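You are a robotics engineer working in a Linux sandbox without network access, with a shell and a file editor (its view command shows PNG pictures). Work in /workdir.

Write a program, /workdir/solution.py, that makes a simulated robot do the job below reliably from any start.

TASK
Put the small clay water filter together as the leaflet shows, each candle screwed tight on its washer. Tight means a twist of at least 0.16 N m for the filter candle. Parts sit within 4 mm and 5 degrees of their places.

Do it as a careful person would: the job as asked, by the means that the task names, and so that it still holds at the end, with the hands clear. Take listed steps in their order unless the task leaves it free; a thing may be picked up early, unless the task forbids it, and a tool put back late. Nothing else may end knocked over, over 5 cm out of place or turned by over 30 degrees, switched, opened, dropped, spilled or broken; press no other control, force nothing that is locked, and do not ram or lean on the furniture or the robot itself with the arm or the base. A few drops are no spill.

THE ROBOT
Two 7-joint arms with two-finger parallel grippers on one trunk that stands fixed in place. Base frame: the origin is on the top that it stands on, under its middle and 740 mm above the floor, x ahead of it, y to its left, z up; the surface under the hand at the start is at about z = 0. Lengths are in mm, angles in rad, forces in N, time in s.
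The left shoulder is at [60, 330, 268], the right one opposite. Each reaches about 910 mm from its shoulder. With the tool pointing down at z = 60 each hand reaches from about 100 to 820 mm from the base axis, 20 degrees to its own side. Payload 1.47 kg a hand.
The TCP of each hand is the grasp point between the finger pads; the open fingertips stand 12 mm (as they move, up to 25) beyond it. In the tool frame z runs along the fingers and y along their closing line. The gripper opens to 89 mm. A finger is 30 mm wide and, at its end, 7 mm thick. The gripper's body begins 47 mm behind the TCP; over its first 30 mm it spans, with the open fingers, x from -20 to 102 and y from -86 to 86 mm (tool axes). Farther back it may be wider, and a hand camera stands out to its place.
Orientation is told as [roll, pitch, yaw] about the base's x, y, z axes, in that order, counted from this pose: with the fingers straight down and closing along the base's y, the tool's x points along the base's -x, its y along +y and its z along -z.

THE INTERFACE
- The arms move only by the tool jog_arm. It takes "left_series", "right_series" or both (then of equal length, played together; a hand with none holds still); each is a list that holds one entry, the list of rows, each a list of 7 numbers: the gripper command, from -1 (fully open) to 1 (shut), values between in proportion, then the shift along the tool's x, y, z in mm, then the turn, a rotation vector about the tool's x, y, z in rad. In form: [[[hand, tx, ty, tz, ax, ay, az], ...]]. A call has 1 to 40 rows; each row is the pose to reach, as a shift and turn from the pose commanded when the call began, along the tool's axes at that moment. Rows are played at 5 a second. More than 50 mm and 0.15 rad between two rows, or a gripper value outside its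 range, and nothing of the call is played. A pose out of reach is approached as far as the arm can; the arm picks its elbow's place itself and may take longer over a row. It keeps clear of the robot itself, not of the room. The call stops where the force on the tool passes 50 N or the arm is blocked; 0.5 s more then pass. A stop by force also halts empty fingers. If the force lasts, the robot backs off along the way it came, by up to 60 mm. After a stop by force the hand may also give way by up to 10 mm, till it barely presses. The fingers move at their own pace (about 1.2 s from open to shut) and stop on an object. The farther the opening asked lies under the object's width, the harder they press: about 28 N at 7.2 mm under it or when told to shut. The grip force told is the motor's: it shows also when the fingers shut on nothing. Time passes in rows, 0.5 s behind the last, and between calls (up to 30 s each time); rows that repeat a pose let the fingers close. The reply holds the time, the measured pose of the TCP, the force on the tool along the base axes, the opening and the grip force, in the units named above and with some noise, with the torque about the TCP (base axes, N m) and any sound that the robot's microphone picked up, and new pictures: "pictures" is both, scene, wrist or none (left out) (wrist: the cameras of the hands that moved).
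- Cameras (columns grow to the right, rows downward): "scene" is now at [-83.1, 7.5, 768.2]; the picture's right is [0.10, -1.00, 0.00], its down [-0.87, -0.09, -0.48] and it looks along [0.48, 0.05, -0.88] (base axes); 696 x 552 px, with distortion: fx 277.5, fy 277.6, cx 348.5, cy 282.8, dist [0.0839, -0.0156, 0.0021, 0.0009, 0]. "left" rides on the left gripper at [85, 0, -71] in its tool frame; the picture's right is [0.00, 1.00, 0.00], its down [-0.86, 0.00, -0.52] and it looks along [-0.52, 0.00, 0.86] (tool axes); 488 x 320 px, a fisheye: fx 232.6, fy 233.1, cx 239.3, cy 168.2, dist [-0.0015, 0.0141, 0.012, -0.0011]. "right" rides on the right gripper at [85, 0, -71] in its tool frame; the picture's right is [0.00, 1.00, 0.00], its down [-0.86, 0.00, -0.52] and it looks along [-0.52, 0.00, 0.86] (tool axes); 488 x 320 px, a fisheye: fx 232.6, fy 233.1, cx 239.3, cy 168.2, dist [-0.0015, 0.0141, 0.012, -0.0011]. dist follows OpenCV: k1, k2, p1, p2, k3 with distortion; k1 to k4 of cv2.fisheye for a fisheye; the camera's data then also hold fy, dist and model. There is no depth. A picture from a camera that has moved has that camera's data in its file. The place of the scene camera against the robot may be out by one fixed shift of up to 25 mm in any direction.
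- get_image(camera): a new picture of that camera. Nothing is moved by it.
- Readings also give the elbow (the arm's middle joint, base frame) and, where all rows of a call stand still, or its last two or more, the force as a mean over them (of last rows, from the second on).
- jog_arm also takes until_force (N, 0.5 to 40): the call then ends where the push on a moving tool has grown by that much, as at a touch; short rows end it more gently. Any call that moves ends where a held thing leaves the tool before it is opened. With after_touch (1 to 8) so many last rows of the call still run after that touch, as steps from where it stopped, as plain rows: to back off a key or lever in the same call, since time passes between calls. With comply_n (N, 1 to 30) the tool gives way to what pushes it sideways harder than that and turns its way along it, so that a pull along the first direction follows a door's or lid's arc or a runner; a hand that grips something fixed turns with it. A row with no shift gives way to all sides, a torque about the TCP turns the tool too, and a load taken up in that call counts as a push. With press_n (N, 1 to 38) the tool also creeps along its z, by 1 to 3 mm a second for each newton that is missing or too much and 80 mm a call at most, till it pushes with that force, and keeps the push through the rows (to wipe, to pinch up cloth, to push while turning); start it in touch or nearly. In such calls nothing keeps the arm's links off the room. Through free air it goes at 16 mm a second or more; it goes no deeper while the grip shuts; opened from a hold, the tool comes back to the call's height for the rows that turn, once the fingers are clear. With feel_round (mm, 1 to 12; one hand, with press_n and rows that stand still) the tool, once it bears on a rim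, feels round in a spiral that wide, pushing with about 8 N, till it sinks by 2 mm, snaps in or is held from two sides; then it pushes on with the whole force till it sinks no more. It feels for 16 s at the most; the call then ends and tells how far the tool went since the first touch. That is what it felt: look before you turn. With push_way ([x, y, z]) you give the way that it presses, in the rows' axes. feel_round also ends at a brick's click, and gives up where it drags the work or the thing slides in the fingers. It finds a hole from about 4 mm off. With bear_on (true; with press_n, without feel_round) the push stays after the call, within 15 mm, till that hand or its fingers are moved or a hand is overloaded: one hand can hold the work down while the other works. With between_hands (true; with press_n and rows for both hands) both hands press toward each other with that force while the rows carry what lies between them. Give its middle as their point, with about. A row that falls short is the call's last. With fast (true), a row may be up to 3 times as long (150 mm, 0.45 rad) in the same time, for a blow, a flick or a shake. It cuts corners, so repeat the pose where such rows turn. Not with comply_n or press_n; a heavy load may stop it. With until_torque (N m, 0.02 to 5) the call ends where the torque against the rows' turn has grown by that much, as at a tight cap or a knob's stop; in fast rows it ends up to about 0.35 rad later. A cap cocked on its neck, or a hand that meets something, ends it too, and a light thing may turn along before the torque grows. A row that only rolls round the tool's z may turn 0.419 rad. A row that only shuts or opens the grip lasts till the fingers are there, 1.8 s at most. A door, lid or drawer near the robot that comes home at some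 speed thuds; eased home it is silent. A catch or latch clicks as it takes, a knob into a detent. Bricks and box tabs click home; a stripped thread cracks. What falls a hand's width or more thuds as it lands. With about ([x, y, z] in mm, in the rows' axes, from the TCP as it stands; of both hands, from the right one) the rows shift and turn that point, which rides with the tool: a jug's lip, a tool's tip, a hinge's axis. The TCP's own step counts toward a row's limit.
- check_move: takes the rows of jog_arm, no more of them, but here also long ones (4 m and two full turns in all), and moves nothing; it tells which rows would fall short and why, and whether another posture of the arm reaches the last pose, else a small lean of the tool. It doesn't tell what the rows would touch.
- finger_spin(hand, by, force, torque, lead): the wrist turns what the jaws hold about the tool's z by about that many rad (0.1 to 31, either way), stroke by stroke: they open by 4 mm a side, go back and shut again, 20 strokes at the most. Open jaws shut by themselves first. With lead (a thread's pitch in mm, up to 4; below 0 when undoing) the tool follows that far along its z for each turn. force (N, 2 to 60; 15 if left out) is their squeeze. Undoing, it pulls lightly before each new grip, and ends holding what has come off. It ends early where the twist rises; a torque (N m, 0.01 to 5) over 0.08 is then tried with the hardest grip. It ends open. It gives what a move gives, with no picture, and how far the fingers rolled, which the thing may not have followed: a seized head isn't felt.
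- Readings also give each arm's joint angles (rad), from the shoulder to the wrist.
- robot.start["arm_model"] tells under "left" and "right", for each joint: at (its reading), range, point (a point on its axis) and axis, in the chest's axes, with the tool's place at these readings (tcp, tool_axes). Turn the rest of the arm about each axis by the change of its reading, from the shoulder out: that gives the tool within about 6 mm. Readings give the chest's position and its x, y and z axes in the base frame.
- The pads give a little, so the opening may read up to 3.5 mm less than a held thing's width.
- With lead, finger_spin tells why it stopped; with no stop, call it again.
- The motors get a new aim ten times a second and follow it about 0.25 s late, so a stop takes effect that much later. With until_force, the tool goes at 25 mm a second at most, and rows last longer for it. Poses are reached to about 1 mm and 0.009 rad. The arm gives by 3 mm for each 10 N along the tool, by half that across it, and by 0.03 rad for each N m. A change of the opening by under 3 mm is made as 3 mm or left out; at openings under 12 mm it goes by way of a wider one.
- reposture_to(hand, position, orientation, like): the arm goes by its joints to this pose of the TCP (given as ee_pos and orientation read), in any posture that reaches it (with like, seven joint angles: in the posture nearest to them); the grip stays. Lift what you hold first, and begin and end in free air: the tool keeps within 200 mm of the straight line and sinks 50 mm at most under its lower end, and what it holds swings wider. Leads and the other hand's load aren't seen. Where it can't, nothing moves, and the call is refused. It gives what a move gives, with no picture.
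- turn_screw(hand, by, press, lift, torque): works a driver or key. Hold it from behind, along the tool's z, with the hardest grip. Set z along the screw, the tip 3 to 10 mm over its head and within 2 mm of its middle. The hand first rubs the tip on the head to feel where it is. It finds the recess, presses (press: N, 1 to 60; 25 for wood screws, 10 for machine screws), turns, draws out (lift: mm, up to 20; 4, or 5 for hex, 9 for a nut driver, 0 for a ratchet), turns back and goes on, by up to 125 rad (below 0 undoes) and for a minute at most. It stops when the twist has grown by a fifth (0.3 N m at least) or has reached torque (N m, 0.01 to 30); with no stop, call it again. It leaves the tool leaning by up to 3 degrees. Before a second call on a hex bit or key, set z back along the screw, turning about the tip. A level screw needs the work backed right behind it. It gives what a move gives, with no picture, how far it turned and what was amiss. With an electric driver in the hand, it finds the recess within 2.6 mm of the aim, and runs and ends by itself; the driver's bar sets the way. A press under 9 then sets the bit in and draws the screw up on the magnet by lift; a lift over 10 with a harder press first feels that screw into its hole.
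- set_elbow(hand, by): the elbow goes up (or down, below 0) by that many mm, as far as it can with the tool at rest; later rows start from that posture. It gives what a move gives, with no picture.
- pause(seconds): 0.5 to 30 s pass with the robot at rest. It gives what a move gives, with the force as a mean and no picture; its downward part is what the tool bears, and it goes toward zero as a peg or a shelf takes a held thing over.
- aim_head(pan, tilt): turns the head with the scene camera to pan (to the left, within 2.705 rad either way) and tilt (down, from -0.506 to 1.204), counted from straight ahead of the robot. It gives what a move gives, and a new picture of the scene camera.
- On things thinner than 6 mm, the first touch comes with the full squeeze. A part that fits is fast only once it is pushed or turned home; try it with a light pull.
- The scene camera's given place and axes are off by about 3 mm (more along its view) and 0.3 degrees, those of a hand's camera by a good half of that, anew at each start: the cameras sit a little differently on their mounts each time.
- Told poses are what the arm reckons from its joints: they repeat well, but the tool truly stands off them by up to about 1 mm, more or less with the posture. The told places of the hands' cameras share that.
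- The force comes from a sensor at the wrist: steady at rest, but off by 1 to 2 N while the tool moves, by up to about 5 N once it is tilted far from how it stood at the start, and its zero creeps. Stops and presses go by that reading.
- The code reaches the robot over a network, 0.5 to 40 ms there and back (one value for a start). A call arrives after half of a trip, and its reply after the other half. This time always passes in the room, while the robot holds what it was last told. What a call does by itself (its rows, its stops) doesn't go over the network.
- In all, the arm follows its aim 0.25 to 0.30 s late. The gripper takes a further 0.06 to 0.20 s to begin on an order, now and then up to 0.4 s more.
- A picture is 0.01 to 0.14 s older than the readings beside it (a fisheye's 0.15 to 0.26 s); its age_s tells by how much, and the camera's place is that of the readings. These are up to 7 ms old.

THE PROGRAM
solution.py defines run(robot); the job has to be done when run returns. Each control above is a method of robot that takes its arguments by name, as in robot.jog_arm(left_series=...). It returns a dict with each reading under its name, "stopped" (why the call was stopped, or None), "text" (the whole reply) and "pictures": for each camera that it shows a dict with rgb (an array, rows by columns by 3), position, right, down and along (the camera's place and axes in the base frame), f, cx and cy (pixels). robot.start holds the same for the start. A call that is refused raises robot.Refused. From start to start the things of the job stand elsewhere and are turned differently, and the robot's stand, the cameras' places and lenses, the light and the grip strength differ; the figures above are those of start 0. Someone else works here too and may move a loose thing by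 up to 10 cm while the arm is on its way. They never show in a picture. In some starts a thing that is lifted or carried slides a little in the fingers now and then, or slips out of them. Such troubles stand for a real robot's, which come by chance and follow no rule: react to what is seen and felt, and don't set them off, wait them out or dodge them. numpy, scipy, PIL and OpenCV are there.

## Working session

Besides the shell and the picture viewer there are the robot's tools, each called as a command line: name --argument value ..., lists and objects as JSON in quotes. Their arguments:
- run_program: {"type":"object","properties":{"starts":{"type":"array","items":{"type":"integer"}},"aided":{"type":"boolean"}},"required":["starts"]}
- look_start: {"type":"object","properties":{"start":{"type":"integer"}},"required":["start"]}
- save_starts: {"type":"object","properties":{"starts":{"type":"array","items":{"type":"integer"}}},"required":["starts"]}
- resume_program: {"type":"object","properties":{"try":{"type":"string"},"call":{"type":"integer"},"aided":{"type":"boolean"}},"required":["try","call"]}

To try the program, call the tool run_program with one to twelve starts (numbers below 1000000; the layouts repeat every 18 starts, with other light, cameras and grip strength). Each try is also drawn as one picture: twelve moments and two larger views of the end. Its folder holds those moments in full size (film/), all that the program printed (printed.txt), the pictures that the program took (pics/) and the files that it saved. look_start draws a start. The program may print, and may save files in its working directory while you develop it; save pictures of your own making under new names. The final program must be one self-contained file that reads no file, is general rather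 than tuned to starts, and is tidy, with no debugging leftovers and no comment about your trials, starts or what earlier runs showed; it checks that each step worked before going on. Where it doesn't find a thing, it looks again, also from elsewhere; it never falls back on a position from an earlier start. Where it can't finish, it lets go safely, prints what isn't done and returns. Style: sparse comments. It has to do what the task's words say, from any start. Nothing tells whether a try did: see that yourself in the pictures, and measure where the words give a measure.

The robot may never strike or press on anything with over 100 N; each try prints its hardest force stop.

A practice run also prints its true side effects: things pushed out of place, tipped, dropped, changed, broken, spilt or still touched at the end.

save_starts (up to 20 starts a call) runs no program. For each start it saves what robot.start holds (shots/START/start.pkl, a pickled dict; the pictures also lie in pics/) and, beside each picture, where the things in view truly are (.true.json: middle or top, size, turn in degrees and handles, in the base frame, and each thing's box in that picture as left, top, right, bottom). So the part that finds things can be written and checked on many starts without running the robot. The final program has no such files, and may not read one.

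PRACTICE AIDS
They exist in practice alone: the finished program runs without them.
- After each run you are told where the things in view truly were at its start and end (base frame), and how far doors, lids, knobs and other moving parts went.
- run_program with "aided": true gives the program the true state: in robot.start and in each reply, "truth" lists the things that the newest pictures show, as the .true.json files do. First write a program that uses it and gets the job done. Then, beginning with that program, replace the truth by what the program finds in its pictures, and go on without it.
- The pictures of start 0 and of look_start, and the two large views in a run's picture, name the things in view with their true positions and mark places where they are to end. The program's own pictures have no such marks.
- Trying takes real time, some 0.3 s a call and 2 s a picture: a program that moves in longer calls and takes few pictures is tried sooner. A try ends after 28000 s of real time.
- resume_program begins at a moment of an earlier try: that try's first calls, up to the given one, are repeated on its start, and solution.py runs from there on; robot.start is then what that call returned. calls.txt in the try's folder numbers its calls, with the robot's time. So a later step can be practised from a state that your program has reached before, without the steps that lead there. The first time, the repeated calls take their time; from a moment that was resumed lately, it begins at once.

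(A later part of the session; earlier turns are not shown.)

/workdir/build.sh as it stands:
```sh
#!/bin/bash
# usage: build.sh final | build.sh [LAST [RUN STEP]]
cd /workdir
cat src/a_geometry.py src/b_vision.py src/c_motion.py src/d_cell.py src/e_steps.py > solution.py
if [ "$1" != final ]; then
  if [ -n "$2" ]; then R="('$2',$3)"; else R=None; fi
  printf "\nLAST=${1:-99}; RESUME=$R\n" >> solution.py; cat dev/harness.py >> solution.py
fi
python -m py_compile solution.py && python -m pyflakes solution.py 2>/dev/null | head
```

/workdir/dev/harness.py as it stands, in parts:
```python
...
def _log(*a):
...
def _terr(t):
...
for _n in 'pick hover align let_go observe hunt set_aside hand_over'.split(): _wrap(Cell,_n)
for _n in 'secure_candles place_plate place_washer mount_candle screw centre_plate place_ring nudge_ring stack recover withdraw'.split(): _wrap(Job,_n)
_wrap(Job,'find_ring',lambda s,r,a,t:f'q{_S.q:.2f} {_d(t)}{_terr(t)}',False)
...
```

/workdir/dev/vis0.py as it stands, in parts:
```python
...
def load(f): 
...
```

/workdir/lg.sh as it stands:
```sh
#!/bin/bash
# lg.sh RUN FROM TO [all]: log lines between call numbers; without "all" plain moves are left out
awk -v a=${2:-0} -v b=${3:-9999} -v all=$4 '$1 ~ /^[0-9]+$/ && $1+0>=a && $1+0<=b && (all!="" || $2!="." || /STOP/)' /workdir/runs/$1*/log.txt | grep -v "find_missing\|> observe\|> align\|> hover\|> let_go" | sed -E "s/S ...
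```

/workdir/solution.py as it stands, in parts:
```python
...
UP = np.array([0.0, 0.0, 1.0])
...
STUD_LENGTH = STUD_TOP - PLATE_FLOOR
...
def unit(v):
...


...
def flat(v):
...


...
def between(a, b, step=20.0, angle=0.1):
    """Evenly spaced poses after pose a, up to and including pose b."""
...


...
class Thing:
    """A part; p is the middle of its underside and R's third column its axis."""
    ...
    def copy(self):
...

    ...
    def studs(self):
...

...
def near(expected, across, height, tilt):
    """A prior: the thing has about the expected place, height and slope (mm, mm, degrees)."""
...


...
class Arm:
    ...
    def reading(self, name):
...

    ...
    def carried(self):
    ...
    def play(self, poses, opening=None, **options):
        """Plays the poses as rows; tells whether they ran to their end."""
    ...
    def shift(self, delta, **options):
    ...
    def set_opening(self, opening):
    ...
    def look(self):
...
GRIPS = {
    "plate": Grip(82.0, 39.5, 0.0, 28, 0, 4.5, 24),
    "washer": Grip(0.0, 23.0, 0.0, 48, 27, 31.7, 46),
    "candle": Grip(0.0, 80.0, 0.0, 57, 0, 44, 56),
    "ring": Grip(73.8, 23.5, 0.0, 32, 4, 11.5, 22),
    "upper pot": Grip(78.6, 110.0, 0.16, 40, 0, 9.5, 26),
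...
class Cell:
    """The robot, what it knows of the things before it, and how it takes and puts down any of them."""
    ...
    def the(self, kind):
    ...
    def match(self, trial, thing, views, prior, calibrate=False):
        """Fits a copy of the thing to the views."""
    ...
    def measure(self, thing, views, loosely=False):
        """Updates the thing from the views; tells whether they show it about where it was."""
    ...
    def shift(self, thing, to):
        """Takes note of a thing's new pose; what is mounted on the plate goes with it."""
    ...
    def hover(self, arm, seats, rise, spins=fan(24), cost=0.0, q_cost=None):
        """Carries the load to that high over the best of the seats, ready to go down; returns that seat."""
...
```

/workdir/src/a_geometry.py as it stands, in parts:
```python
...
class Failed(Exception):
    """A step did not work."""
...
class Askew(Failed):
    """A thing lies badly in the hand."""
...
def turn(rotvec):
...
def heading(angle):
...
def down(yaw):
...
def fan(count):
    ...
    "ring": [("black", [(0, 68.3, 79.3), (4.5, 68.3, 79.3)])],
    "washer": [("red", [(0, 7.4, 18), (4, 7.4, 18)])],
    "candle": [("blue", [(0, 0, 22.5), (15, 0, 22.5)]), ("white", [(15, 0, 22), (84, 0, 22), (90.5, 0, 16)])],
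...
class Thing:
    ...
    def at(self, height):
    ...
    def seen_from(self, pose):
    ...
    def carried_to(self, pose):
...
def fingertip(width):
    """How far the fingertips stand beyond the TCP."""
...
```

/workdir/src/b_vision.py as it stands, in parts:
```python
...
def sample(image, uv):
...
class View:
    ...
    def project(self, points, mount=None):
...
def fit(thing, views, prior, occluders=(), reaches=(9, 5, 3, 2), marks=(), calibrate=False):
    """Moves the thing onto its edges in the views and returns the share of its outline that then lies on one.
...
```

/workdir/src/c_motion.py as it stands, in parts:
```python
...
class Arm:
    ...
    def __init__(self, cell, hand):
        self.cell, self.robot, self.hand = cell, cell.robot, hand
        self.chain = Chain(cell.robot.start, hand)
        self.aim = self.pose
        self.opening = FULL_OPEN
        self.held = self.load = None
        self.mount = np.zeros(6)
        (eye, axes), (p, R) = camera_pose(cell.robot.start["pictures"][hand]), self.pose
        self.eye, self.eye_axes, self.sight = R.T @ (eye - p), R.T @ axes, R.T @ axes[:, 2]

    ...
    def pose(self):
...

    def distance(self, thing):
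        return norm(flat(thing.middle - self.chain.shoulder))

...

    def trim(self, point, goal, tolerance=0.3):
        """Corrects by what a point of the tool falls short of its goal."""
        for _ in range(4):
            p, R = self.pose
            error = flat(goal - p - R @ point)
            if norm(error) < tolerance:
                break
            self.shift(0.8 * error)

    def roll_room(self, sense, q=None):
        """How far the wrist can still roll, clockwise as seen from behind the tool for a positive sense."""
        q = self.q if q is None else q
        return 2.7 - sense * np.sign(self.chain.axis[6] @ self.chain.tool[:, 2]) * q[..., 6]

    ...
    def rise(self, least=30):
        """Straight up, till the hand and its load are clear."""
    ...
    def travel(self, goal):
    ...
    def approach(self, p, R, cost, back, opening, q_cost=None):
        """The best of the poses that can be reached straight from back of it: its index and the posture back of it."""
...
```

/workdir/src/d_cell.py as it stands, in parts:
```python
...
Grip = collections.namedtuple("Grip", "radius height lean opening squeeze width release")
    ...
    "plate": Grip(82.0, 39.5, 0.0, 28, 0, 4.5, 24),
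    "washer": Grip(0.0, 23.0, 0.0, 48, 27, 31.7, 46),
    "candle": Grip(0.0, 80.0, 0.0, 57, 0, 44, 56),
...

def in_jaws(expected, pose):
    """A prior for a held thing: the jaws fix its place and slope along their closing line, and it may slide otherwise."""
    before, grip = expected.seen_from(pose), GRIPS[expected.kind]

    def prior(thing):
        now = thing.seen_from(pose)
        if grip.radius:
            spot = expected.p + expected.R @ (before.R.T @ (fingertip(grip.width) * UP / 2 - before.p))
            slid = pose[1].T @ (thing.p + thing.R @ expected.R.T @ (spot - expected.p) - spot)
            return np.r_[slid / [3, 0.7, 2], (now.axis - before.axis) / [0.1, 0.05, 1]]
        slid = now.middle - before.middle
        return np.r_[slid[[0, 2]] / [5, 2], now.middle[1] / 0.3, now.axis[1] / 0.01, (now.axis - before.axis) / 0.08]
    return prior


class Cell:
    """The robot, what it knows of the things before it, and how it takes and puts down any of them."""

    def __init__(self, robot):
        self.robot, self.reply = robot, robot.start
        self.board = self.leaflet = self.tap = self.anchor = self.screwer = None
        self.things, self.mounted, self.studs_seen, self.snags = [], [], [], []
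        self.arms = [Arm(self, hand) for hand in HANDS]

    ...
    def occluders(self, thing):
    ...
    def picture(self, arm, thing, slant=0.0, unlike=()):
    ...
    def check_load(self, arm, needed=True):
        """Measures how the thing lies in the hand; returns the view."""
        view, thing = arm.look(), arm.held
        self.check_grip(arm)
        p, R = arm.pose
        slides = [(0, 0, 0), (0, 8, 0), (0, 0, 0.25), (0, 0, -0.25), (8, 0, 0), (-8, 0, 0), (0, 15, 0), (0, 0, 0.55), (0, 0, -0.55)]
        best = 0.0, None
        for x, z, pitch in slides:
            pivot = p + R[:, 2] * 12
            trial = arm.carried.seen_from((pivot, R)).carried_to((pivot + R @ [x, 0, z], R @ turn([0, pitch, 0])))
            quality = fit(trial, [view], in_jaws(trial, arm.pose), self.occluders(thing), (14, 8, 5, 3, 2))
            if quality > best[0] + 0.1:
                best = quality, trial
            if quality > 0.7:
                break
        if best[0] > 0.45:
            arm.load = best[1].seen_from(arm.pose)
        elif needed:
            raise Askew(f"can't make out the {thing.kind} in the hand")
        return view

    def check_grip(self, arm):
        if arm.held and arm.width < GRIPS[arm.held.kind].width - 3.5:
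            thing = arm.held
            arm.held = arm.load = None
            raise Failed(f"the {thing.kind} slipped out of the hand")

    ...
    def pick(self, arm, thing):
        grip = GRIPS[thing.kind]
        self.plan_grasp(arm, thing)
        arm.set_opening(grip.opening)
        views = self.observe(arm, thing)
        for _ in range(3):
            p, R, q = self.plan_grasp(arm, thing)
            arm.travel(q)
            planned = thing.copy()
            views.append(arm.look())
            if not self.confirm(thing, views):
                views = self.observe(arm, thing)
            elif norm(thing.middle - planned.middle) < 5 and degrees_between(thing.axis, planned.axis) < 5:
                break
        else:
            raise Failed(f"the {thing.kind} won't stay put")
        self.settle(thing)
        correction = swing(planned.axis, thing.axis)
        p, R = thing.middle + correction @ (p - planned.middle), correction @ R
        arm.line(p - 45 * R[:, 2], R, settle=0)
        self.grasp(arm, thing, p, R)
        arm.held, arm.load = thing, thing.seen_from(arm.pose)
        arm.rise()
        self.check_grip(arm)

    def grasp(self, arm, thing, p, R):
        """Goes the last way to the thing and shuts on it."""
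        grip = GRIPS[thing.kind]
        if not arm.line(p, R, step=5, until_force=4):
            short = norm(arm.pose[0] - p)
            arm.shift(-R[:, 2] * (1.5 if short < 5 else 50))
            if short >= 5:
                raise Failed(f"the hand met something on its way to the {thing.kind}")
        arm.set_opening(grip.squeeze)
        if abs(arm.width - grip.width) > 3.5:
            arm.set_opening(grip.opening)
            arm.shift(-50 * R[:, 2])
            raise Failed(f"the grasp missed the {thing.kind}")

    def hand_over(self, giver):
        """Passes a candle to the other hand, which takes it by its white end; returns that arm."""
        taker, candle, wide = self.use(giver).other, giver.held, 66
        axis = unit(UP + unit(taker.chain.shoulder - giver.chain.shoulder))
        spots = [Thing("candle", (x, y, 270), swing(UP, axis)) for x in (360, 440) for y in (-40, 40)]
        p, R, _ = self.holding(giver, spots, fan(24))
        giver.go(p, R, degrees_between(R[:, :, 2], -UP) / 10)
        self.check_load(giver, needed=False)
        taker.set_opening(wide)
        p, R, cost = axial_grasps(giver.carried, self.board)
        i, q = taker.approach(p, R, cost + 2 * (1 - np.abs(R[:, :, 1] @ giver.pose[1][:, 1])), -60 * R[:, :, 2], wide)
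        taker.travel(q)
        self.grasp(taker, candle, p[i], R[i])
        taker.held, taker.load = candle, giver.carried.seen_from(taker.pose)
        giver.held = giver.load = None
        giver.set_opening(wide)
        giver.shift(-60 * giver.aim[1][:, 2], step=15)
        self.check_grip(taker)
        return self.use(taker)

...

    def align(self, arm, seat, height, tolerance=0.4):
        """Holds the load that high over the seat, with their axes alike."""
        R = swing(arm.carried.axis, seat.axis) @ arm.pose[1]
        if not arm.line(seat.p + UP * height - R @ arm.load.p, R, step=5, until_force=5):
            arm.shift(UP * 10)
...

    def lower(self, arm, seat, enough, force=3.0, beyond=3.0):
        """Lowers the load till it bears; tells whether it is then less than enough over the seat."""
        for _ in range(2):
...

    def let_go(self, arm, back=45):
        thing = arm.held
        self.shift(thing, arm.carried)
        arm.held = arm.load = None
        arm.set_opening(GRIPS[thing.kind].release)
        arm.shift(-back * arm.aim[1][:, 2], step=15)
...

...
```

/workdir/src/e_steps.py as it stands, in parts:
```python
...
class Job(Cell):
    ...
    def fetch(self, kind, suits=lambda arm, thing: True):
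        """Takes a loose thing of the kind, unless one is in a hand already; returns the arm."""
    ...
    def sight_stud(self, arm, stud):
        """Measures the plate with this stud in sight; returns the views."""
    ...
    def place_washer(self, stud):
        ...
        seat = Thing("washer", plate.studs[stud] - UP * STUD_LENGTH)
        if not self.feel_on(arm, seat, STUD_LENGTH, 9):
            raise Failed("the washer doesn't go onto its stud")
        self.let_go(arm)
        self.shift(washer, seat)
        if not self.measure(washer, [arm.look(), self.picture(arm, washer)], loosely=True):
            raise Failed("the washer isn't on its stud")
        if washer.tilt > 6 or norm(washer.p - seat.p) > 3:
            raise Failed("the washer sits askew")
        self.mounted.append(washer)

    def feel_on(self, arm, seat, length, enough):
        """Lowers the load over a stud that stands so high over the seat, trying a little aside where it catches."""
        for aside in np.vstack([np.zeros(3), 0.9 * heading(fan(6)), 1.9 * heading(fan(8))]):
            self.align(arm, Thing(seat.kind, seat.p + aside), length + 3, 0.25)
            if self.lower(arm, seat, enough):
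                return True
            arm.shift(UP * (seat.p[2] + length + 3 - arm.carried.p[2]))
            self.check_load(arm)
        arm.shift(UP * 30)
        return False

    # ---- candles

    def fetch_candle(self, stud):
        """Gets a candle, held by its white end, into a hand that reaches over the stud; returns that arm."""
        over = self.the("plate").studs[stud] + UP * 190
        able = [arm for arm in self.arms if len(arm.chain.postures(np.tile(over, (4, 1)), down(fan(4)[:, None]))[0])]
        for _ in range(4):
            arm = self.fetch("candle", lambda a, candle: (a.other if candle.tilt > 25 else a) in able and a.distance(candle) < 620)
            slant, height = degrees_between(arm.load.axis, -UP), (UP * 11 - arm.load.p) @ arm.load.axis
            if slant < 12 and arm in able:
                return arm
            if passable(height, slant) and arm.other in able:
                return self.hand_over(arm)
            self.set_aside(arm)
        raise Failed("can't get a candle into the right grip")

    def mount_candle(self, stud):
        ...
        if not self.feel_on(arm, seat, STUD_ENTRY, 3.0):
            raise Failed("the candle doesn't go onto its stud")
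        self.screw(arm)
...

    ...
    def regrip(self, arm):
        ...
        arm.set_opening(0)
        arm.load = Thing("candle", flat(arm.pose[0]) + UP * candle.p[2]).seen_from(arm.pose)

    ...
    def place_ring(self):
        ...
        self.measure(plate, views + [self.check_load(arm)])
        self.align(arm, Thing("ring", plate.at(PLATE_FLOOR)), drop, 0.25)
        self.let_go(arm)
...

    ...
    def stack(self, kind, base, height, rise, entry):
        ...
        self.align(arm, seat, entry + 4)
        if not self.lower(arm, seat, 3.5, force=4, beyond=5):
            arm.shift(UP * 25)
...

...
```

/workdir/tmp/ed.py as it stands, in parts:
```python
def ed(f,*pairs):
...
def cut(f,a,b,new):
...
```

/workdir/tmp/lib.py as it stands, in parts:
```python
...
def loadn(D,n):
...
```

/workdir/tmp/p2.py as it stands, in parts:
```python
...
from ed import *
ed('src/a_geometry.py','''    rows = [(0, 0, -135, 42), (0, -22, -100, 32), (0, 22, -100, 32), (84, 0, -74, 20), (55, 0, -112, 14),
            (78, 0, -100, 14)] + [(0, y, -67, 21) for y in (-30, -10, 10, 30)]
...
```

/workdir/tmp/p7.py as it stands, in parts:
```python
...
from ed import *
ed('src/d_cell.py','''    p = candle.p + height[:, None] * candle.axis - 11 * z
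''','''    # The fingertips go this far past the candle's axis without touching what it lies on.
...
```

```bash
cd /workdir && W=200 ./lg.sh 021_start3 111 141 all; python tmp/zoom.py 021_start3 6 620 2 29r 29
```

```text
 111 = measure True q0.95 [v24,v25] <plate [370.7 80.5 164.7] tilt 0.4> err[-0.3 -0.5 0.7] tt0 ty79.0 yaw 48.7 [0, 1, 2]
 111 #### step 3 call 111 cpu 24
 111 > place_washer 0
 111 > pick R <washer [274.2 -246.2 21.] tilt 0.0>
 111 = approach [274.4 -246. 42.3] z[-1.3 -1.3 -9.8] x[7. 7. -1.8] cost 0.5 q[0.4 -0.5 0. 2.8 -0.1 1. -0.3]
 112 . jog r t164 [430.5 115.5 296.1] w 48.0 g 0.0 F [0. 0.1 -0.2] Mz 0.01 q7 0.35 
 113 . rep r t167 [341. -101.3 323.4] w 48.0 g 0.1 F [0.9 0.6 0.2] Mz 0.0 q7 0.41 
 114 . rep r t168 [218.3 -245.7 188.6] w 48.0 g 0.2 F [0. 0.2 -0.1] Mz 0.0 q7 0.50 
 116 = measure True q0.93 [v26] <washer [275.7 -247.9 21.1] tilt 0.0> err[-0.3 -0.9 0.1] tt0 ty45.0
 116 = approach [275.9 -247.8 42.4] z[-1.3 -1.3 -9.8] x[7. 7. -1.8] cost 0.5 q[0.4 -0.5 0. 2.8 -0.1 1. -0.3]
 117 . rep r t172 [284.5 -238.8 116.2] w 48.0 g 0.0 F [-0.1 -0.1 -0.1] Mz -0.01 q7 -0.30 
 119 = measure True q0.95 [v26,v27] <washer [275.6 -248. 21.8] tilt 0.0> err[-0.4 -1. 0.8] tt0 ty45.0
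 120 . jog r t174 [281.3 -241.9 86.8] w 48.0 g 0.0 F [-0.1 0.1 0.2] Mz -0.01 q7 -0.30 
 121 . jog r t177 [275.9 -247.7 42.3] w 48.0 g 0.0 F [0.3 0.2 0.6] Mz 0.0 q7 -0.28 force': 4} 
 122 . jog r t179 [275.7 -247.8 42.1] w 30.4 g 9.3 F [0.2 0.2 0.3] Mz -0.01 q7 -0.28 
 123 . jog r t180 [274.9 -247.9 72.3] w 30.4 g 9.8 F [-0.1 0.2 -0.4] Mz -0.01 q7 -0.30 
 124 . rep r t182 [380.4 -86. 259.] w 30.4 g 9.2 F [0.3 0. -0.6] Mz 0.0 q7 -0.24 
 125 . rep r t183 [381.7 85.6 255.] w 30.4 g 9.6 F [0.3 0.2 0.] Mz 0.01 q7 -0.18 
 127 = measure True q0.94 [v28] <plate [371.1 80.1 165.] tilt 0.1> err[0.1 -0.9 1.] tt0 ty79.0 yaw 49.0 [0, 1]
 127 = approach [398.9 112.3 185.1] z[-0.5 -1.8 -9.8] x[2.6 9.5 -1.8] cost 0.7 q[0.9 0.4 0. 1.4 -0.1 1.5 -0.3]
 128 . rep r t186 [398.4 111.9 239.6] w 30.4 g 9.9 F [0.1 0.1 -0.2] Mz 0.0 q7 -0.34 
 130 = check_load q0.70/0.72 v29 mid [1.7 0.1 21.5] axis [-11.1 -0. -56.2] err[-0.9 -2.4 -0.9] tt2 ty75.0
 130 = measure True q0.97 [v28,v29] <plate [371.1 80.2 164.5] tilt 0.3> err[0.1 -0.8 0.5] tt0 ty79.0 yaw 49.0 [0, 1]
 131 . jog r t190 [399.2 114.4 205.1] w 30.4 g 9.8 F [0.1 -0.1 -0.3] Mz -0.01 q7 -0.33 force': 5} 
 132 . jog r t191 [399.2 114.4 205.2] w 30.4 g 9.8 F [0.2 -0.1 -0.1] Mz -0.02 q7 -0.33 
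 133 . jog r t192 [400.1 114.5 204.7] w 30.4 g 9.3 F [0.1 0. 0.] Mz -0.02 q7 -0.33 
 134 . jog r t193 [398.8 114.5 204.9] w 30.4 g 9.7 F [0. 0.3 0.1] Mz -0.01 q7 -0.33 
 135 . jog r t194 [400.2 114.5 204.9] w 30.4 g 9.6 F [0.2 -0.1 0.2] Mz -0.01 q7 -0.33 
 136 . jog r t196 [400.1 114.3 200.] w 30.4 g 9.2 F [0. 0. 0.4] Mz 0.0 q7 -0.33 force': 3.0} STOP 5
 137 . jog r t197 [400.1 114.3 200.] w 30.4 g 9.9 F [0.3 -0.3 0.4] Mz -0.01 q7 -0.33 force': 3.0} STOP 3
 137 = lower False off [0.6 -0.3 15.1]
 138 . jog r t198 [400. 115.4 204.8] w 30.4 g 9.7 F [0.3 0.1 -0.1] Mz -0.02 q7 -0.33 
 140 = check_load q0.72/0.72 v30 mid [0.5 0.2 21.4] axis [-6.7 -0. -56.9] err[-0.7 -3.2 -0.2] tt2 ty75.0
 141 . jog r t200 [399.7 114.4 204.8] w 30.4 g 9.7 F [0.1 0.2 -0.1] Mz -0.01 q7 -0.34 force': 5} 
```

View /workdir/tmp/v.png

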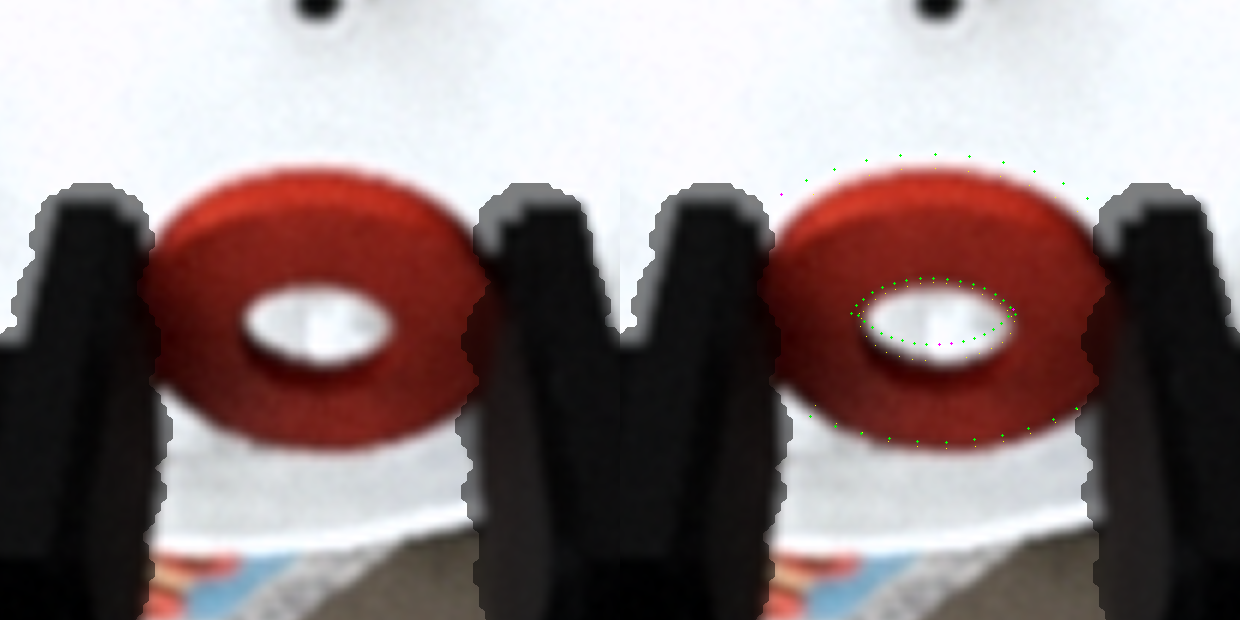

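```bash
cd /workdir && cat > tmp/x.py <<'E'

def _exp(self, stud):
    GRIPS['washer']=GRIPS['washer']._replace(squeeze=31.5,width=33)
    Cell.settle=lambda s,t:None
    arm=self.fetch('washer'); plate=self.the('plate')
    views=self.sight_stud(arm,stud)
    self.hover(arm,[Thing("washer", plate.studs[stud] - UP * STUD_LENGTH)], 55)
    v=arm.look(); _log('E look',v.no,arm.width,arm.load.middle,_terr(arm.carried))
    self.measure(plate,views+[v])
    top=plate.studs[stud]; R=arm.aim[1]; y=unit(flat(R[:,1])); x=np.cross(y,-UP)
    def peck(a,b):
        p=top+a*x+b*y-R@arm.load.p
        arm.play(between(arm.aim,(p+UP*3,R),10)+[(p+UP*3,R)]*3); f0,m0=arm.reading('contact_force'),arm.reading('moment')
        arm.play([(p+UP*z,R) for z in (1.5,0.5,-0.5,-1.5,-2,-2,-2,-2)]); f,m=arm.reading('contact_force')-f0,arm.reading('moment')-m0
        o=arm.carried.p-top
        _log(f'E at x {o@x:.1f} y {o@y:.1f} z {o[2]:.1f}  F {f@x:.1f} {f@y:.1f} {f[2]:.1f}  M {m@x*1e3:.0f} {m@y*1e3:.0f}')
        arm.play([(p+UP*3,R)])
    for b in (0,.6,1.2,1.8,2.4,-.6,-1.2,-1.8,-2.4): peck(0,b)
    arm.shift(UP*30); v=arm.look(); _log('E look',v.no,arm.width,_terr(arm.carried))
    for a in (0,.6,-.6,1.2,-1.2,1.8,-1.8,2.4,-2.4,3,-3): peck(a,0)
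    arm.shift(UP*30); v=arm.look(); _log('E look',v.no,arm.width,_terr(arm.carried))
    for w in (27,22):
        arm.set_opening(w); v=arm.look(); _log('E look',v.no,arm.width,arm.reading('grasp_force'))
    raise RuntimeError('dev budget')
Job.place_washer=_exp
E
./build.sh 3 021_start3 3; cat tmp/x.py >> solution.py
```

```text
(no output)
```

resume_program --try "021_start3" --call 111 --aided true

```text
start 3: the program ran to its end; ended at 285 s after 91 calls; force stops 0; side effects: filter washer2 is still touched; picture: runs/026_start3/film.png
truly, at the start (base frame, mm): candle plate middle [117.0, -145.0, 27.0], turned 45.0 degrees; rubber washer middle [197.0, -327.0, 21.0], turned 45.0 degrees; rubber washer middle [236.0, -287.0, 21.0], turned 45.0 degrees; rubber washer middle [276.0, -247.0, 21.0], turned 45.0 degrees; sealing ring middle [325.0, -134.0, 23.0], turned 45.0 degrees; upper clay pot middle [598.0, 336.0, 71.0], turned 45.0 degrees; clay lid middle [587.0, 127.0, 35.0], turned 45.0 degrees; filter candle middle [748.0, 309.0, 34.0], turned -122.0 degrees; filter candle middle [707.0, 207.0, 34.0], turned 69.0 degrees; filter candle middle [480.0, 203.0, 34.0], turned -36.0 degrees; lower clay pot middle [393.0, 59.0, 85.0], turned 45.0 degrees; filter board middle [407.0, 46.0, 10.0], turned 45.0 degrees; filter leaflet middle [414.0, 448.0, 133.0], turned 44.0 degrees
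truly, at the end (base frame, mm): candle plate middle [371.0, 81.0, 164.0], turned 79.0 degrees; rubber washer middle [197.0, -327.0, 21.0], turned 45.0 degrees; rubber washer middle [236.0, -287.0, 21.0], turned 45.0 degrees; rubber washer middle [399.0, 110.0, 213.0], turned 75.0 degrees; sealing ring middle [325.0, -134.0, 23.0], turned 45.0 degrees; upper clay pot middle [598.0, 336.0, 71.0], turned 45.0 degrees; clay lid middle [587.0, 127.0, 35.0], turned 45.0 degrees; filter candle middle [219.0, -10.0, 34.0], turned 180.0 degrees; filter candle middle [708.0, 208.0, 34.0], turned 69.0 degrees; filter candle middle [478.0, 204.0, 34.0], turned -36.0 degrees; lower clay pot middle [393.0, 59.0, 85.0], turned 45.0 degrees; filter board middle [407.0, 46.0, 10.0], turned 45.0 degrees; filter leaflet middle [414.0, 448.0, 133.0], turned 44.0 degrees
et')
RuntimeError: dev budget
```

```bash
cd /workdir && ls runs | tail -1; grep ' E \|measure' runs/026*/log.txt | cut -c1-170; grep 'jog r t17' runs/026*/log.txt | cut -c1-120
```

```text
026_start3
 116   = measure True q0.93 [v26] <washer [ 275.5 -247.8   21.1] tilt 0.0> err[-0.5 -0.8  0.1] tt0 ty45.0
 119  = measure True q0.97 [v26,v27] <washer [ 275.6 -247.9   21.6] tilt 0.0> err[-0.4 -0.9  0.6] tt0 ty45.0
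 127 = measure True q0.94 [v28] <plate [370.7  80.7 165.1] tilt 0.1> err[-0.3 -0.3  1.1] tt0 ty79.0 yaw 48.5 [0, 1]
 130 E look 29 32.5 [ 3.6 -0.2 20.6]  err[-0.6 -0.5  0.1] tt4 ty75.0
 130 = measure True q0.97 [v28,v29] <plate [370.9  80.8 165. ] tilt 0.2> err[-0.1 -0.2  1. ] tt0 ty79.0 yaw 48.7 [0, 1]
 132 E at x -0.5 y 0.1 z -1.8  F -0.0 0.3 0.4  M 49 28
 135 E at x 0.2 y 0.8 z -1.9  F -0.5 -0.2 -0.3  M -21 78
 138 E at x 0.0 y 1.3 z -1.9  F 0.1 -0.4 1.1  M 56 16
 141 E at x 0.0 y 1.8 z -1.7  F -0.0 0.3 1.2  M -7 12
 144 E at x 0.1 y 2.7 z -1.5  F -0.3 0.1 0.3  M -22 -5
 147 E at x -0.1 y -0.7 z -2.0  F -0.1 -0.4 0.0  M -80 11
 150 E at x -0.3 y -0.9 z -1.5  F -0.1 -0.2 0.2  M -10 3
 153 E at x -0.9 y -2.0 z -1.8  F -0.2 0.1 -0.2  M 5 19
 156 E at x -0.2 y -2.0 z -1.5  F -0.3 0.1 0.1  M 6 61
 160 E look 30 32.5  err[-0.5 -0.2  0.3] tt4 ty75.0
 162 E at x -0.5 y 0.0 z -2.1  F -0.2 0.1 -0.1  M 37 21
 165 E at x 0.6 y -0.0 z -1.8  F 0.0 0.0 0.0  M 3 10
 168 E at x -0.3 y 0.2 z -2.1  F -0.1 -0.3 -0.1  M -58 15
 171 E at x 1.1 y -0.0 z -1.5  F 0.1 -0.2 0.4  M -15 -17
 174 E at x -1.6 y -0.4 z -2.0  F -0.2 -0.0 0.0  M -7 12
 177 E at x 1.5 y 0.6 z -1.4  F -0.2 -0.3 -0.2  M -58 15
 180 E at x -2.0 y 0.3 z -1.5  F 0.6 -0.2 0.4  M -15 -58
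 183 E at x 2.5 y 0.1 z -1.7  F -0.0 0.3 0.3  M 49 28
 186 E at x -2.8 y 0.2 z -1.7  F -0.0 -0.1 -0.1  M -10 3
 189 E at x 2.8 y 0.6 z -1.2  F -0.1 -0.1 -0.2  M 10 -3
 192 E at x -3.3 y 0.0 z -1.7  F -0.3 -0.2 0.1  M -31 39
 196 E look 31 32.5  err[-0.8 -0.6  0.1] tt4 ty75.0
 199 E look 32 30.4 9.8
 202 E look 33 28.4 17.9
 120    . jog r t172 [ 281.1 -241.7   87.2] w 48.0 g 0.0 F [-0.4  0.2  0.3] Mz 0.0 q7 -0.30   
 121    . jog r t174 [ 275.8 -247.9   42.5] w 48.0 g 0.1 F [-0.1 -0.1  0.5] Mz -0.01 q7 -0.29 {'until_force': 4}  
 122    . jog r t176 [ 275.8 -247.9   42.5] w 32.5 g 4.0 F [0.  0.  0.5] Mz -0.01 q7 -0.29   
 123    . jog r t177 [ 275.5 -247.5   72.8] w 32.5 g 3.9 F [ 0.2  0.3 -0.2] Mz -0.01 q7 -0.30   
```

```bash
cd /workdir && python tmp/zoom.py 026_start3 6 420 3 31r 32r 33r 31 32 33; python - <<'E'
import sys; sys.path.insert(0,'/workdir/tmp')
from lib import *
for n in (26,27,29,31,32,33):
    v=loadn('026_start3',n); t=v.carried or min((x for x in v.things if x.kind=='washer'),key=lambda x:norm(x.p-v.pose[0]))
    line=np.arange(-25,25,.1); R=v.pose[1]; y=unit(flat(R[:,1])); x=np.cross(y,-UP)
    out=[]
    for ax in (x,y):
        s=sample(v.contrast['red'],v.project(t.at(4 if ax is y else 2)+line[:,None]*ax)); hi=np.percentile(s,75); lo=s[230:270].min(); b=s>(hi+lo)/2
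        out.append(line[1:][b[1:]!=b[:-1]])
    print(n,v.arm.width,*out)
E
```

```text
26 48.0 [-18.2  -5.2   7.8  20. ] [-17.7  -5.5   7.8  20. ]
27 48.0 [-19.7  -7.1   5.9  18.4] [-18.2  -6.8   7.   18.5]
29 32.5 [-22.   -7.4   4.5  18.9] [-15.3  -5.8   7.5  17.9]
31 32.5 [-21.9  -7.2   4.4  18.9] [-15.4  -5.7   7.3  18. ]
32 30.4 [-20.8  -7.    5.3  19.4] [-13.8  -5.    6.6  16.9]
33 28.4 [-20.8  -7.1   5.4  19.6] [-13.1  -4.7   6.1  15.7]
```

View /workdir/tmp/v.png

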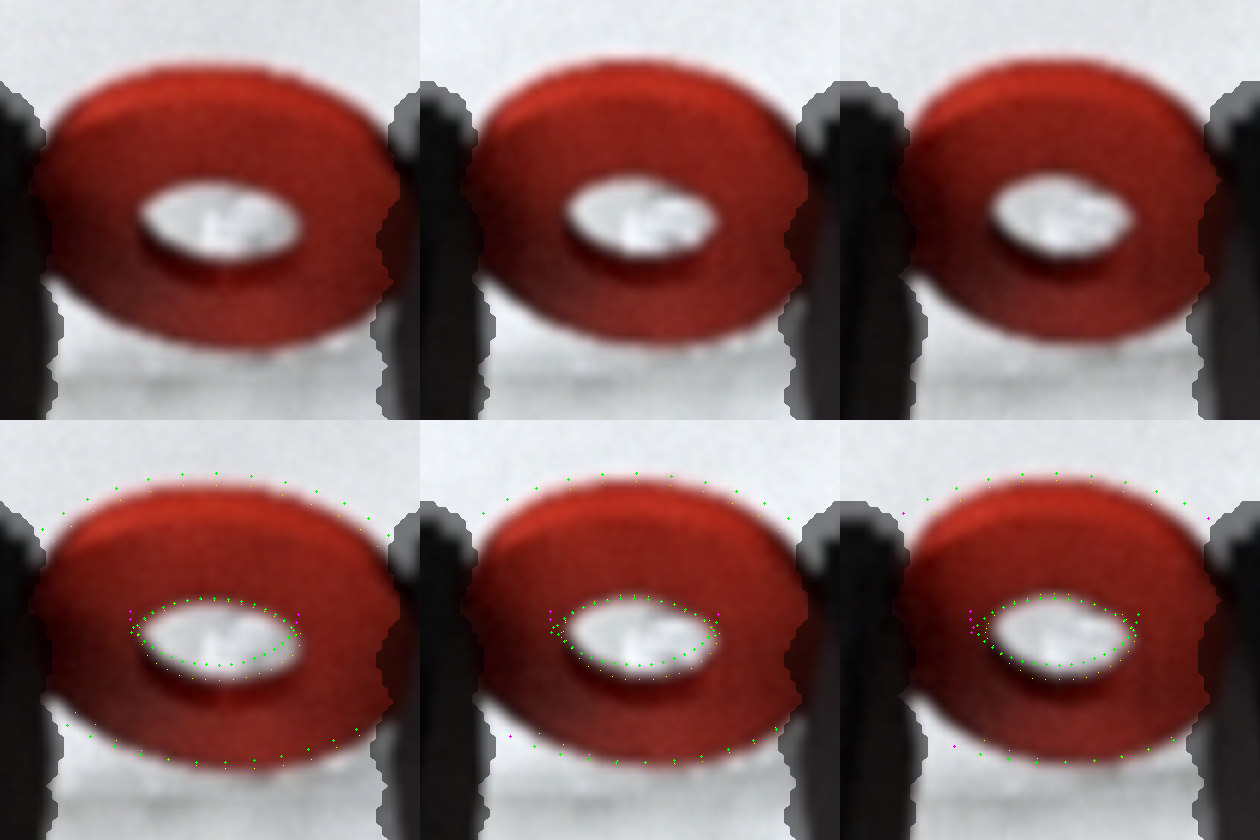

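```bash
cd /workdir && python - <<'E'
s=open('tmp/x.py').read()
a=s.index('    def peck'); b=s.index('    raise RuntimeError')
s=s[:a]+'''    def peck(a,b):
        p=top+a*x+b*y-R@arm.load.p
        arm.play(between(arm.aim,(p+UP*2,R),10)+[(p+UP*2,R)]*2)
        ok=arm.play([(p+UP*z,R) for z in np.arange(1,-8.1,-1)],until_force=1.5); f=arm.reading('contact_force')
        o=arm.carried.p-top
        _log(f'E at x {o@x:.1f} y {o@y:.1f} z {o[2]:.1f} {ok}  F {f@x:.1f} {f@y:.1f} {f[2]:.1f}')
        arm.shift(UP*(2-o[2]),settle=0)
    def lk():
        v=arm.look(); t=plate.copy(); self.match(t,plate,[v],near(t,30,.7,.4)); _log('E look',v.no,arm.width,_terr(arm.carried),_terr(plate))
    for b in (0,.6,-.6,1.2,-1.2,1.8,-1.8): peck(0,b)
    lk()
    for a in (0,.6,-.6,1.2,-1.2,1.8,-1.8): peck(a,0)
    lk()
    for a,b in ((0,2.5),(0,-2.5),(2.5,0),(-2.5,0)): peck(a,b); lk()
'''+s[b:]
open('tmp/x.py','w').write(s)
E
./build.sh 3 021_start3 3; cat tmp/x.py >> solution.py
```

```text
(no output)
```

resume_program --try "021_start3" --call 111 --aided true

```text
start 3: the program ran to its end; ended at 270 s after 85 calls; force stops 0; side effects: filter washer2 is still touched; picture: runs/027_start3/film.png
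truly, at the start (base frame, mm): candle plate middle [117.0, -145.0, 27.0], turned 45.0 degrees; rubber washer middle [197.0, -327.0, 21.0], turned 45.0 degrees; rubber washer middle [236.0, -287.0, 21.0], turned 45.0 degrees; rubber washer middle [276.0, -247.0, 21.0], turned 45.0 degrees; sealing ring middle [325.0, -134.0, 23.0], turned 45.0 degrees; upper clay pot middle [598.0, 336.0, 71.0], turned 45.0 degrees; clay lid middle [587.0, 127.0, 35.0], turned 45.0 degrees; filter candle middle [748.0, 309.0, 34.0], turned -122.0 degrees; filter candle middle [707.0, 207.0, 34.0], turned 69.0 degrees; filter candle middle [480.0, 203.0, 34.0], turned -36.0 degrees; lower clay pot middle [393.0, 59.0, 85.0], turned 45.0 degrees; filter board middle [407.0, 46.0, 10.0], turned 45.0 degrees; filter leaflet middle [414.0, 448.0, 133.0], turned 44.0 degrees
truly, at the end (base frame, mm): candle plate middle [371.0, 80.0, 164.0], turned 78.0 degrees; rubber washer middle [197.0, -327.0, 21.0], turned 45.0 degrees; rubber washer middle [236.0, -287.0, 21.0], turned 45.0 degrees; rubber washer middle [399.0, 110.0, 184.0], turned 75.0 degrees; sealing ring middle [325.0, -134.0, 23.0], turned 45.0 degrees; upper clay pot middle [598.0, 336.0, 71.0], turned 45.0 degrees; clay lid middle [587.0, 127.0, 35.0], turned 45.0 degrees; filter candle middle [219.0, -10.0, 34.0], turned 180.0 degrees; filter candle middle [708.0, 208.0, 34.0], turned 69.0 degrees; filter candle middle [478.0, 204.0, 34.0], turned -36.0 degrees; lower clay pot middle [393.0, 59.0, 85.0], turned 45.0 degrees; filter board middle [407.0, 46.0, 10.0], turned 45.0 degrees; filter leaflet middle [414.0, 448.0, 133.0], turned 44.0 degrees
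et')
RuntimeError: dev budget
```

```bash
cd /workdir && grep ' E \|measure' runs/027*/log.txt | cut -c1-170
```

```text
 116   = measure True q0.93 [v26] <washer [ 275.7 -248.    21.1] tilt 0.0> err[-0.3 -1.   0.1] tt0 ty45.0
 119  = measure True q0.96 [v26,v27] <washer [ 275.6 -248.1   21.7] tilt 0.0> err[-0.4 -1.1  0.7] tt0 ty45.0
 127 = measure True q0.94 [v28] <plate [370.9  80.7 164.9] tilt 0.1> err[-0.1 -0.3  0.9] tt0 ty79.0 yaw 48.6 [0, 1]
 130 E look 29 32.5 [ 3.9 -0.4 21.1]  err[-0.4 -0.7 -1.4] tt7 ty75.0
 130 = measure True q0.96 [v28,v29] <plate [371.2  80.7 164.8] tilt 0.2> err[ 0.2 -0.3  0.8] tt0 ty79.0 yaw 48.7 [0, 1]
 132 E at x -1.0 y -0.1 z -2.8 False  F -0.2 -0.3 0.2
 135 E at x 0.9 y 0.9 z -2.0 False  F 0.0 0.1 0.6
 138 E at x -0.6 y -0.9 z -7.3 True  F 0.3 0.2 0.0
 141 E at x -0.7 y 1.3 z -1.7 False  F -0.3 0.1 0.4
 144 E at x -0.0 y -0.9 z -8.6 True  F 0.0 0.1 -0.4
 147 E at x 0.4 y 1.5 z -1.9 False  F -0.1 -0.1 0.6
 150 E at x -0.1 y -1.8 z -8.5 True  F 0.4 0.2 0.2
 153 E look 30 34.4  err[-1.  -0.4 -0.8] tt7 ty75.0  err[ 0.2 -0.3  0.8] tt0 ty79.0
 155 E at x -0.4 y -0.1 z -3.6 False  F -0.1 -0.3 0.3
 158 E at x 0.6 y 0.1 z -3.3 False  F -0.1 -0.2 -0.1
 161 E at x -0.6 y 0.1 z -8.3 True  F 0.0 0.1 0.3
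 164 E at x 1.4 y 0.2 z -3.1 False  F -0.3 0.1 0.3
 167 E at x -1.2 y -0.2 z -7.3 True  F 0.1 0.2 0.1
 170 E at x 1.5 y -0.2 z -2.7 False  F -0.2 -0.6 0.3
 173 E at x -1.6 y -0.0 z -8.3 True  F 0.3 0.0 0.2
 176 E look 31 34.4  err[-0.9 -0.3 -0.8] tt7 ty75.0  err[0.2 0.7 0.8] tt0 ty79.0
 178 E at x 0.1 y 2.4 z -1.7 False  F 0.2 -0.1 0.6
 181 E look 32 34.4  err[-0.7 -0.2 -1. ] tt7 ty75.0  err[0.2 0.7 0.8] tt0 ty79.0
 183 E at x 0.1 y -2.2 z -4.6 False  F -0.5 -0.2 0.1
 186 E look 33 34.4  err[-1.2 -0.1 -1. ] tt7 ty75.0  err[0.2 0.7 0.8] tt0 ty79.0
 188 E at x 2.4 y -0.1 z -2.1 False  F -0.2 -0.1 0.8
 191 E look 34 34.4  err[-0.5 -0.1 -0.5] tt7 ty75.0  err[0.2 0.7 0.8] tt0 ty79.0
 193 E at x -2.3 y 0.3 z -3.8 False  F 0.2 0.0 0.0
 196 E look 35 34.4  err[-0.5 -0.1 -1.3] tt7 ty75.0  err[0.2 0.7 0.8] tt0 ty78.0
```

```bash
cd /workdir && grep 'w 34.4' runs/027*/log.txt | head -2 | cut -c1-150; grep -B2 'w 34.4' runs/027*/log.txt | head -2| cut -c1-150; python - <<'E'
import sys; sys.path.insert(0,'/workdir/tmp')
from ed import *
cut('src/d_cell.py','def in_jaws(','class Cell:','''def pinch(thing, pose):
    """The middle of where the pads bear on a held thing."""
    grip = GRIPS[thing.kind]
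    return pose[0] + pose[1][:, 2] * (fingertip(grip.width) + grip.height - thing.height) / 2


def in_jaws(expected, pose):
    """A prior for a held thing: it may sag and pivot between the pads, but hardly moves otherwise."""
    spot, closing = pinch(expected, pose), pose[1][:, 1]
    local, axis = expected.R.T @ (spot - expected.p), expected.axis.copy()
    ways = np.array([unit(np.cross(closing, UP)), closing, UP])
    play, roll = ([0.6, 1, 2], 0.08) if expected.kind == "washer" else ([2, 1, 2], 0.03)

    def prior(thing):
        return np.r_[ways @ (thing.p + thing.R @ local - spot) / play, pose[1].T @ (thing.axis - axis) / [0.1, roll, 0.1]]
    return prior


''')
ed('src/a_geometry.py','[(0, 7.4, 18), (4, 7.4, 18)]','[(0, 7.3, 17.8), (4, 7.3, 17.8)]')
E
cat tmp/ed.py; cat > tmp/t2.py <<'E'
import sys; sys.path.insert(0,'/workdir/tmp')
from lib import *
for D,ns in (('027_start3',range(29,36)),('026_start3',(29,30,31,32,33)),('021_start3',(29,))):
  for n in ns:
    v=loadn(D,n); t=v.carried.copy(); e=t.copy()
    q=fit(t,[v],in_jaws(e,v.pose),v.things,(14,8,5,3,2)); R=v.pose[1]; y=unit(flat(R[:,1])); x=np.cross(y,-UP); B=np.array([x,y,UP])
    tr=[a for a in v.truth if 'washer' in a['name'] and a['centre'][2]>100][0]
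    print(D,n,v.arm.width,'q %.2f'%q,'d',B@(t.middle-e.middle),'axis',B@t.axis*57.3,'tilt %.1f'%t.tilt,'true',tr['tilt'],'err',B@(t.middle-tr['centre']))
E
python tmp/t2.py
```

```text
 138   . jog r t199 [398.5 111.9 194.9] w 34.4 g 7.6 F [0.3 0.2 0. ] Mz -0.01 q7 -0.33 {'until_force': 1.5}  
 139   . jog r t199 [399.  112.  203.4] w 34.4 g 8.2 F [0.2 0.2 0.2] Mz -0.01 q7 -0.33   
 136   . jog r t195 [400.2 112.5 204.5] w 32.5 g 3.7 F [ 0.   0.1 -0.2] Mz -0.01 q7 -0.34   
 137   . jog r t196 [399.1 112.5 204.7] w 32.5 g 3.9 F [ 0.1  0.2 -0.2] Mz -0.01 q7 -0.33   
def ed(f,*pairs):
    p='/workdir/'+f; s=open(p).read()
    for a,b in zip(pairs[::2],pairs[1::2]):
        assert s.count(a)==1,(f,s.count(a),a)
        s=s.replace(a,b)
    open(p,'w').write(s)
def cut(f,a,b,new):
    p='/workdir/'+f; s=open(p).read(); i=s.index(a); j=s.index(b,i) if b else len(s)
    open(p,'w').write(s[:i]+new+s[j:])
027_start3 29 32.5 q 0.71 d [-0.18  0.73  1.58] axis [-0.46 -2.39 57.25] tilt 2.4 true 7 err [-0.93  0.58  0.15]
027_start3 30 34.4 q 0.72 d [-0.19  1.03  1.41] axis [-0.39 -6.17 56.97] tilt 6.2 true 7 err [-0.85  0.19  0.58]
027_start3 31 34.4 q 0.73 d [-0.2   1.18  1.4 ] axis [-0.11 -5.94 56.99] tilt 6.0 true 7 err [-0.68  0.42  0.57]
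027_start3 32 34.4 q 0.71 d [-0.13  1.12  1.57] axis [-0.78 -5.44 57.04] tilt 5.5 true 7 err [-0.47  0.53  0.55]
027_start3 33 34.4 q 0.72 d [-0.16  0.76  1.5 ] axis [-0.8  -5.57 57.02] tilt 5.6 true 7 err [-0.53 -0.35  0.48]
027_start3 34 34.4 q 0.66 d [-0.13  1.    1.53] axis [-0.94 -5.79 57.  ] tilt 5.9 true 7 err [-0.32  0.49  1.01]
027_start3 35 34.4 q 0.72 d [-0.19  1.04  1.39] axis [-0.46 -5.58 57.03] tilt 5.6 true 7 err [-0.43  0.56  0.06]
026_start3 29 32.5 q 0.80 d [-0.12  0.61  0.87] axis [ 0.19 -0.03 57.3 ] tilt 0.2 true 4 err [-0.76  0.2   0.98]
026_start3 30 32.5 q 0.81 d [-0.13  0.41  1.05] axis [ 0.46  0.49 57.3 ] tilt 0.7 true 4 err [-0.49 -0.05  1.36]
026_start3 31 32.5 q 0.81 d [-0.14  0.45  0.94] axis [ 0.19 -0.25 57.3 ] tilt 0.3 true 4 err [-0.94 -0.21  1.05]
026_start3 32 30.4 q 0.67 d [-0.1   0.4   0.33] axis [-0.73 -1.71 57.27] tilt 1.9 true 4 err [-0.9  -0.25  0.34]
026_start3 33 28.4 q 0.70 d [-0.09  0.34  0.22] axis [-0.96 -1.14 57.28] tilt 1.5 true 4 err [-0.96 -0.18  1.13]
021_start3 29 30.4 q 0.66 d [-0.15  0.18  0.96] axis [-1.28 -0.27 57.29] tilt 1.3 true 2 err [-0.62 -0.06  0.46]
```

```bash
cd /workdir && python - <<'E'
import sys; sys.path.insert(0,'/workdir/tmp')
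from ed import *
ed('src/c_motion.py',
'''        self.held = self.load = None
        self.mount''','''        self.held = self.load = self.taken = None
        self.mount''',
'''    def distance(self, thing):''','''    def hold(self, thing, where=None):
        """Takes note of what is in the hand, and where it was as the fingers shut."""
        self.held, self.load = thing, thing and (where or thing).seen_from(self.pose)
        self.taken = self.load

    def distance(self, thing):''')
cut('src/c_motion.py','    def trim(','    def roll_room','''    def trim(self, point, goal, tolerance=0.6):
        """Corrects by what a point of the tool falls short of its goal; a small detour frees the joints."""
        for _ in range(3):
            p, R = self.pose
            error = flat(goal - p - R @ point)
            if norm(error) < tolerance:
                break
            p, R = self.aim
            self.play([(p + error + [2, 0, 0], R), (p + error + [0, 2, 0], R)] + [(p + error, R)] * 2)

''')
ed('src/d_cell.py',
'"washer": Grip(0.0, 23.0, 0.0, 48, 27, 31.7, 46)','"washer": Grip(0.0, 22.0, 0.0, 48, 31, 33.5, 46)',
'''        arm.held, arm.load = thing, thing.seen_from(arm.pose)
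''','''        arm.hold(thing)
''',
'''        if abs(arm.width - grip.width) > 3.5:''','''        if not arm.grips(grip.width) or arm.width > grip.width + 3.5:''',
'''        taker.held, taker.load = candle, giver.carried.seen_from(taker.pose)
        giver.held = giver.load = None
''','''        taker.hold(candle, giver.carried)
        giver.hold(None)
''',
'''        if arm.held and arm.width < GRIPS[arm.held.kind].width - 3.5:
            thing = arm.held
            arm.held = arm.load = None
''','''        if arm.held and not arm.grips(GRIPS[arm.held.kind].width):
            thing = arm.held
            arm.hold(None)
''',
'''        self.shift(thing, arm.carried)
        arm.held = arm.load = None
''','''        self.shift(thing, arm.carried)
        arm.hold(None)
''',
'''    def align(self, arm, seat, height, tolerance=0.4):''','''    def align(self, arm, seat, height, tolerance=0.6):''')
ed('src/c_motion.py','''    def distance(self, thing):''','''    def grips(self, width):
        return self.width > width - 3.5 and self.reading("grasp_force") > 1.2

    def distance(self, thing):''')
cut('src/d_cell.py','        p, R = arm.pose\n        slides','        if best[0] > 0.45','''        pivot, R = pinch(thing, arm.pose), arm.pose[1]
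        taken = arm.taken.carried_to(arm.pose).seen_from((pivot, R))
        slides = [(0, 0, 0), (0, 8, 0), (0, 0, 0.25), (0, 0, -0.25), (8, 0, 0), (-8, 0, 0), (0, 15, 0), (0, 0, 0.55), (0, 0, -0.55)]
        best = 0.0, None
        for x, z, pitch in slides:
            trial = taken.carried_to((pivot + R @ [x, 0, z], R @ turn([0, pitch, 0])))
            quality = fit(trial, [view], in_jaws(trial, arm.pose), self.occluders(thing), (14, 8, 5, 3, 2))
            if quality > best[0] + 0.15:
                best = quality, trial
            if best[0] > 0.6:
                break
''')
cut('src/d_cell.py','    def lower(','    def let_go','''    def lower(self, arm, seat, enough, forces=(3, 3), beyond=3.0):
        """Lowers the load till it bears; tells whether it is then less than enough over the seat."""
        for force in forces:
            arm.shift(UP * (seat.p[2] - beyond - arm.carried.p[2]), step=1 if force < 3 else 2, until_force=force)
            self.check_grip(arm)
            if arm.carried.p[2] - seat.p[2] < enough:
                return True
        return False

''')
cut('src/e_steps.py','        if not self.feel_on(arm, seat, STUD_LENGTH','    # ---- candles','''        if not self.feel_on(arm, seat, STUD_LENGTH, 9):
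            raise Askew("the washer doesn't go onto its stud")
        self.let_go(arm)
        if not self.washer_lies(arm, washer, seat):
            self.tamp(arm, seat)
            if not self.washer_lies(arm, washer, seat):
                raise Failed("the washer doesn't lie round its stud")
        self.mounted.append(washer)

    def washer_lies(self, arm, washer, seat):
        self.shift(washer, seat)
        seen = self.measure(washer, [arm.look(), self.picture(arm, washer)], loosely=True)
        return seen and washer.tilt < 6 and norm(washer.p - seat.p) < 3

    def tamp(self, arm, seat):
        """Pushes a washer that hangs on its stud down, with a fingertip on either side of the stud."""
        opening = 20
        arm.set_opening(opening)
        p, R = np.tile(seat.at(seat.height + fingertip(opening)), (12, 1)), down(fan(12)[:, None])
        i, q = arm.approach(p, R, np.zeros(12), UP * 45, opening)
        arm.travel(q)
        arm.line(p[i], R[i], step=2, until_force=3)
        arm.rise(45)

    def feel_on(self, arm, seat, length, enough):
        """Lowers the load over a stud that stands so high over the seat, trying a little aside where it catches."""
        self.align(arm, seat, length + 3)
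        p, R = arm.aim
        for aside in [np.zeros(3), *1.3 * heading(fan(6)), *2.4 * heading(fan(12) + 0.25)]:
            if aside.any():
                arm.play([(flat(arm.aim[0]) + UP * p[2], R)] + [(p + aside, R)] * 2)
            if self.lower(arm, seat, enough, forces=[1.5]):
                return True
        arm.shift(UP * 30)
        return False

''')
ed('src/e_steps.py','''            raise Failed("the candle doesn't go onto its stud")''','''            raise Askew("the candle doesn't go onto its stud")''',
'force=4, beyond=5','forces=(4, 4), beyond=5',
'''        arm.load = Thing("candle", flat(arm.pose[0]) + UP * candle.p[2]).seen_from(arm.pose)''','''        arm.hold(arm.held, Thing("candle", flat(arm.pose[0]) + UP * candle.p[2]))''',
'drop, 0.25)','drop, 0.35)')
ed('dev/harness.py',"mount_candle screw","tamp mount_candle screw")
E
./build.sh 12 021_start3 3
```

```text
(no output)
```

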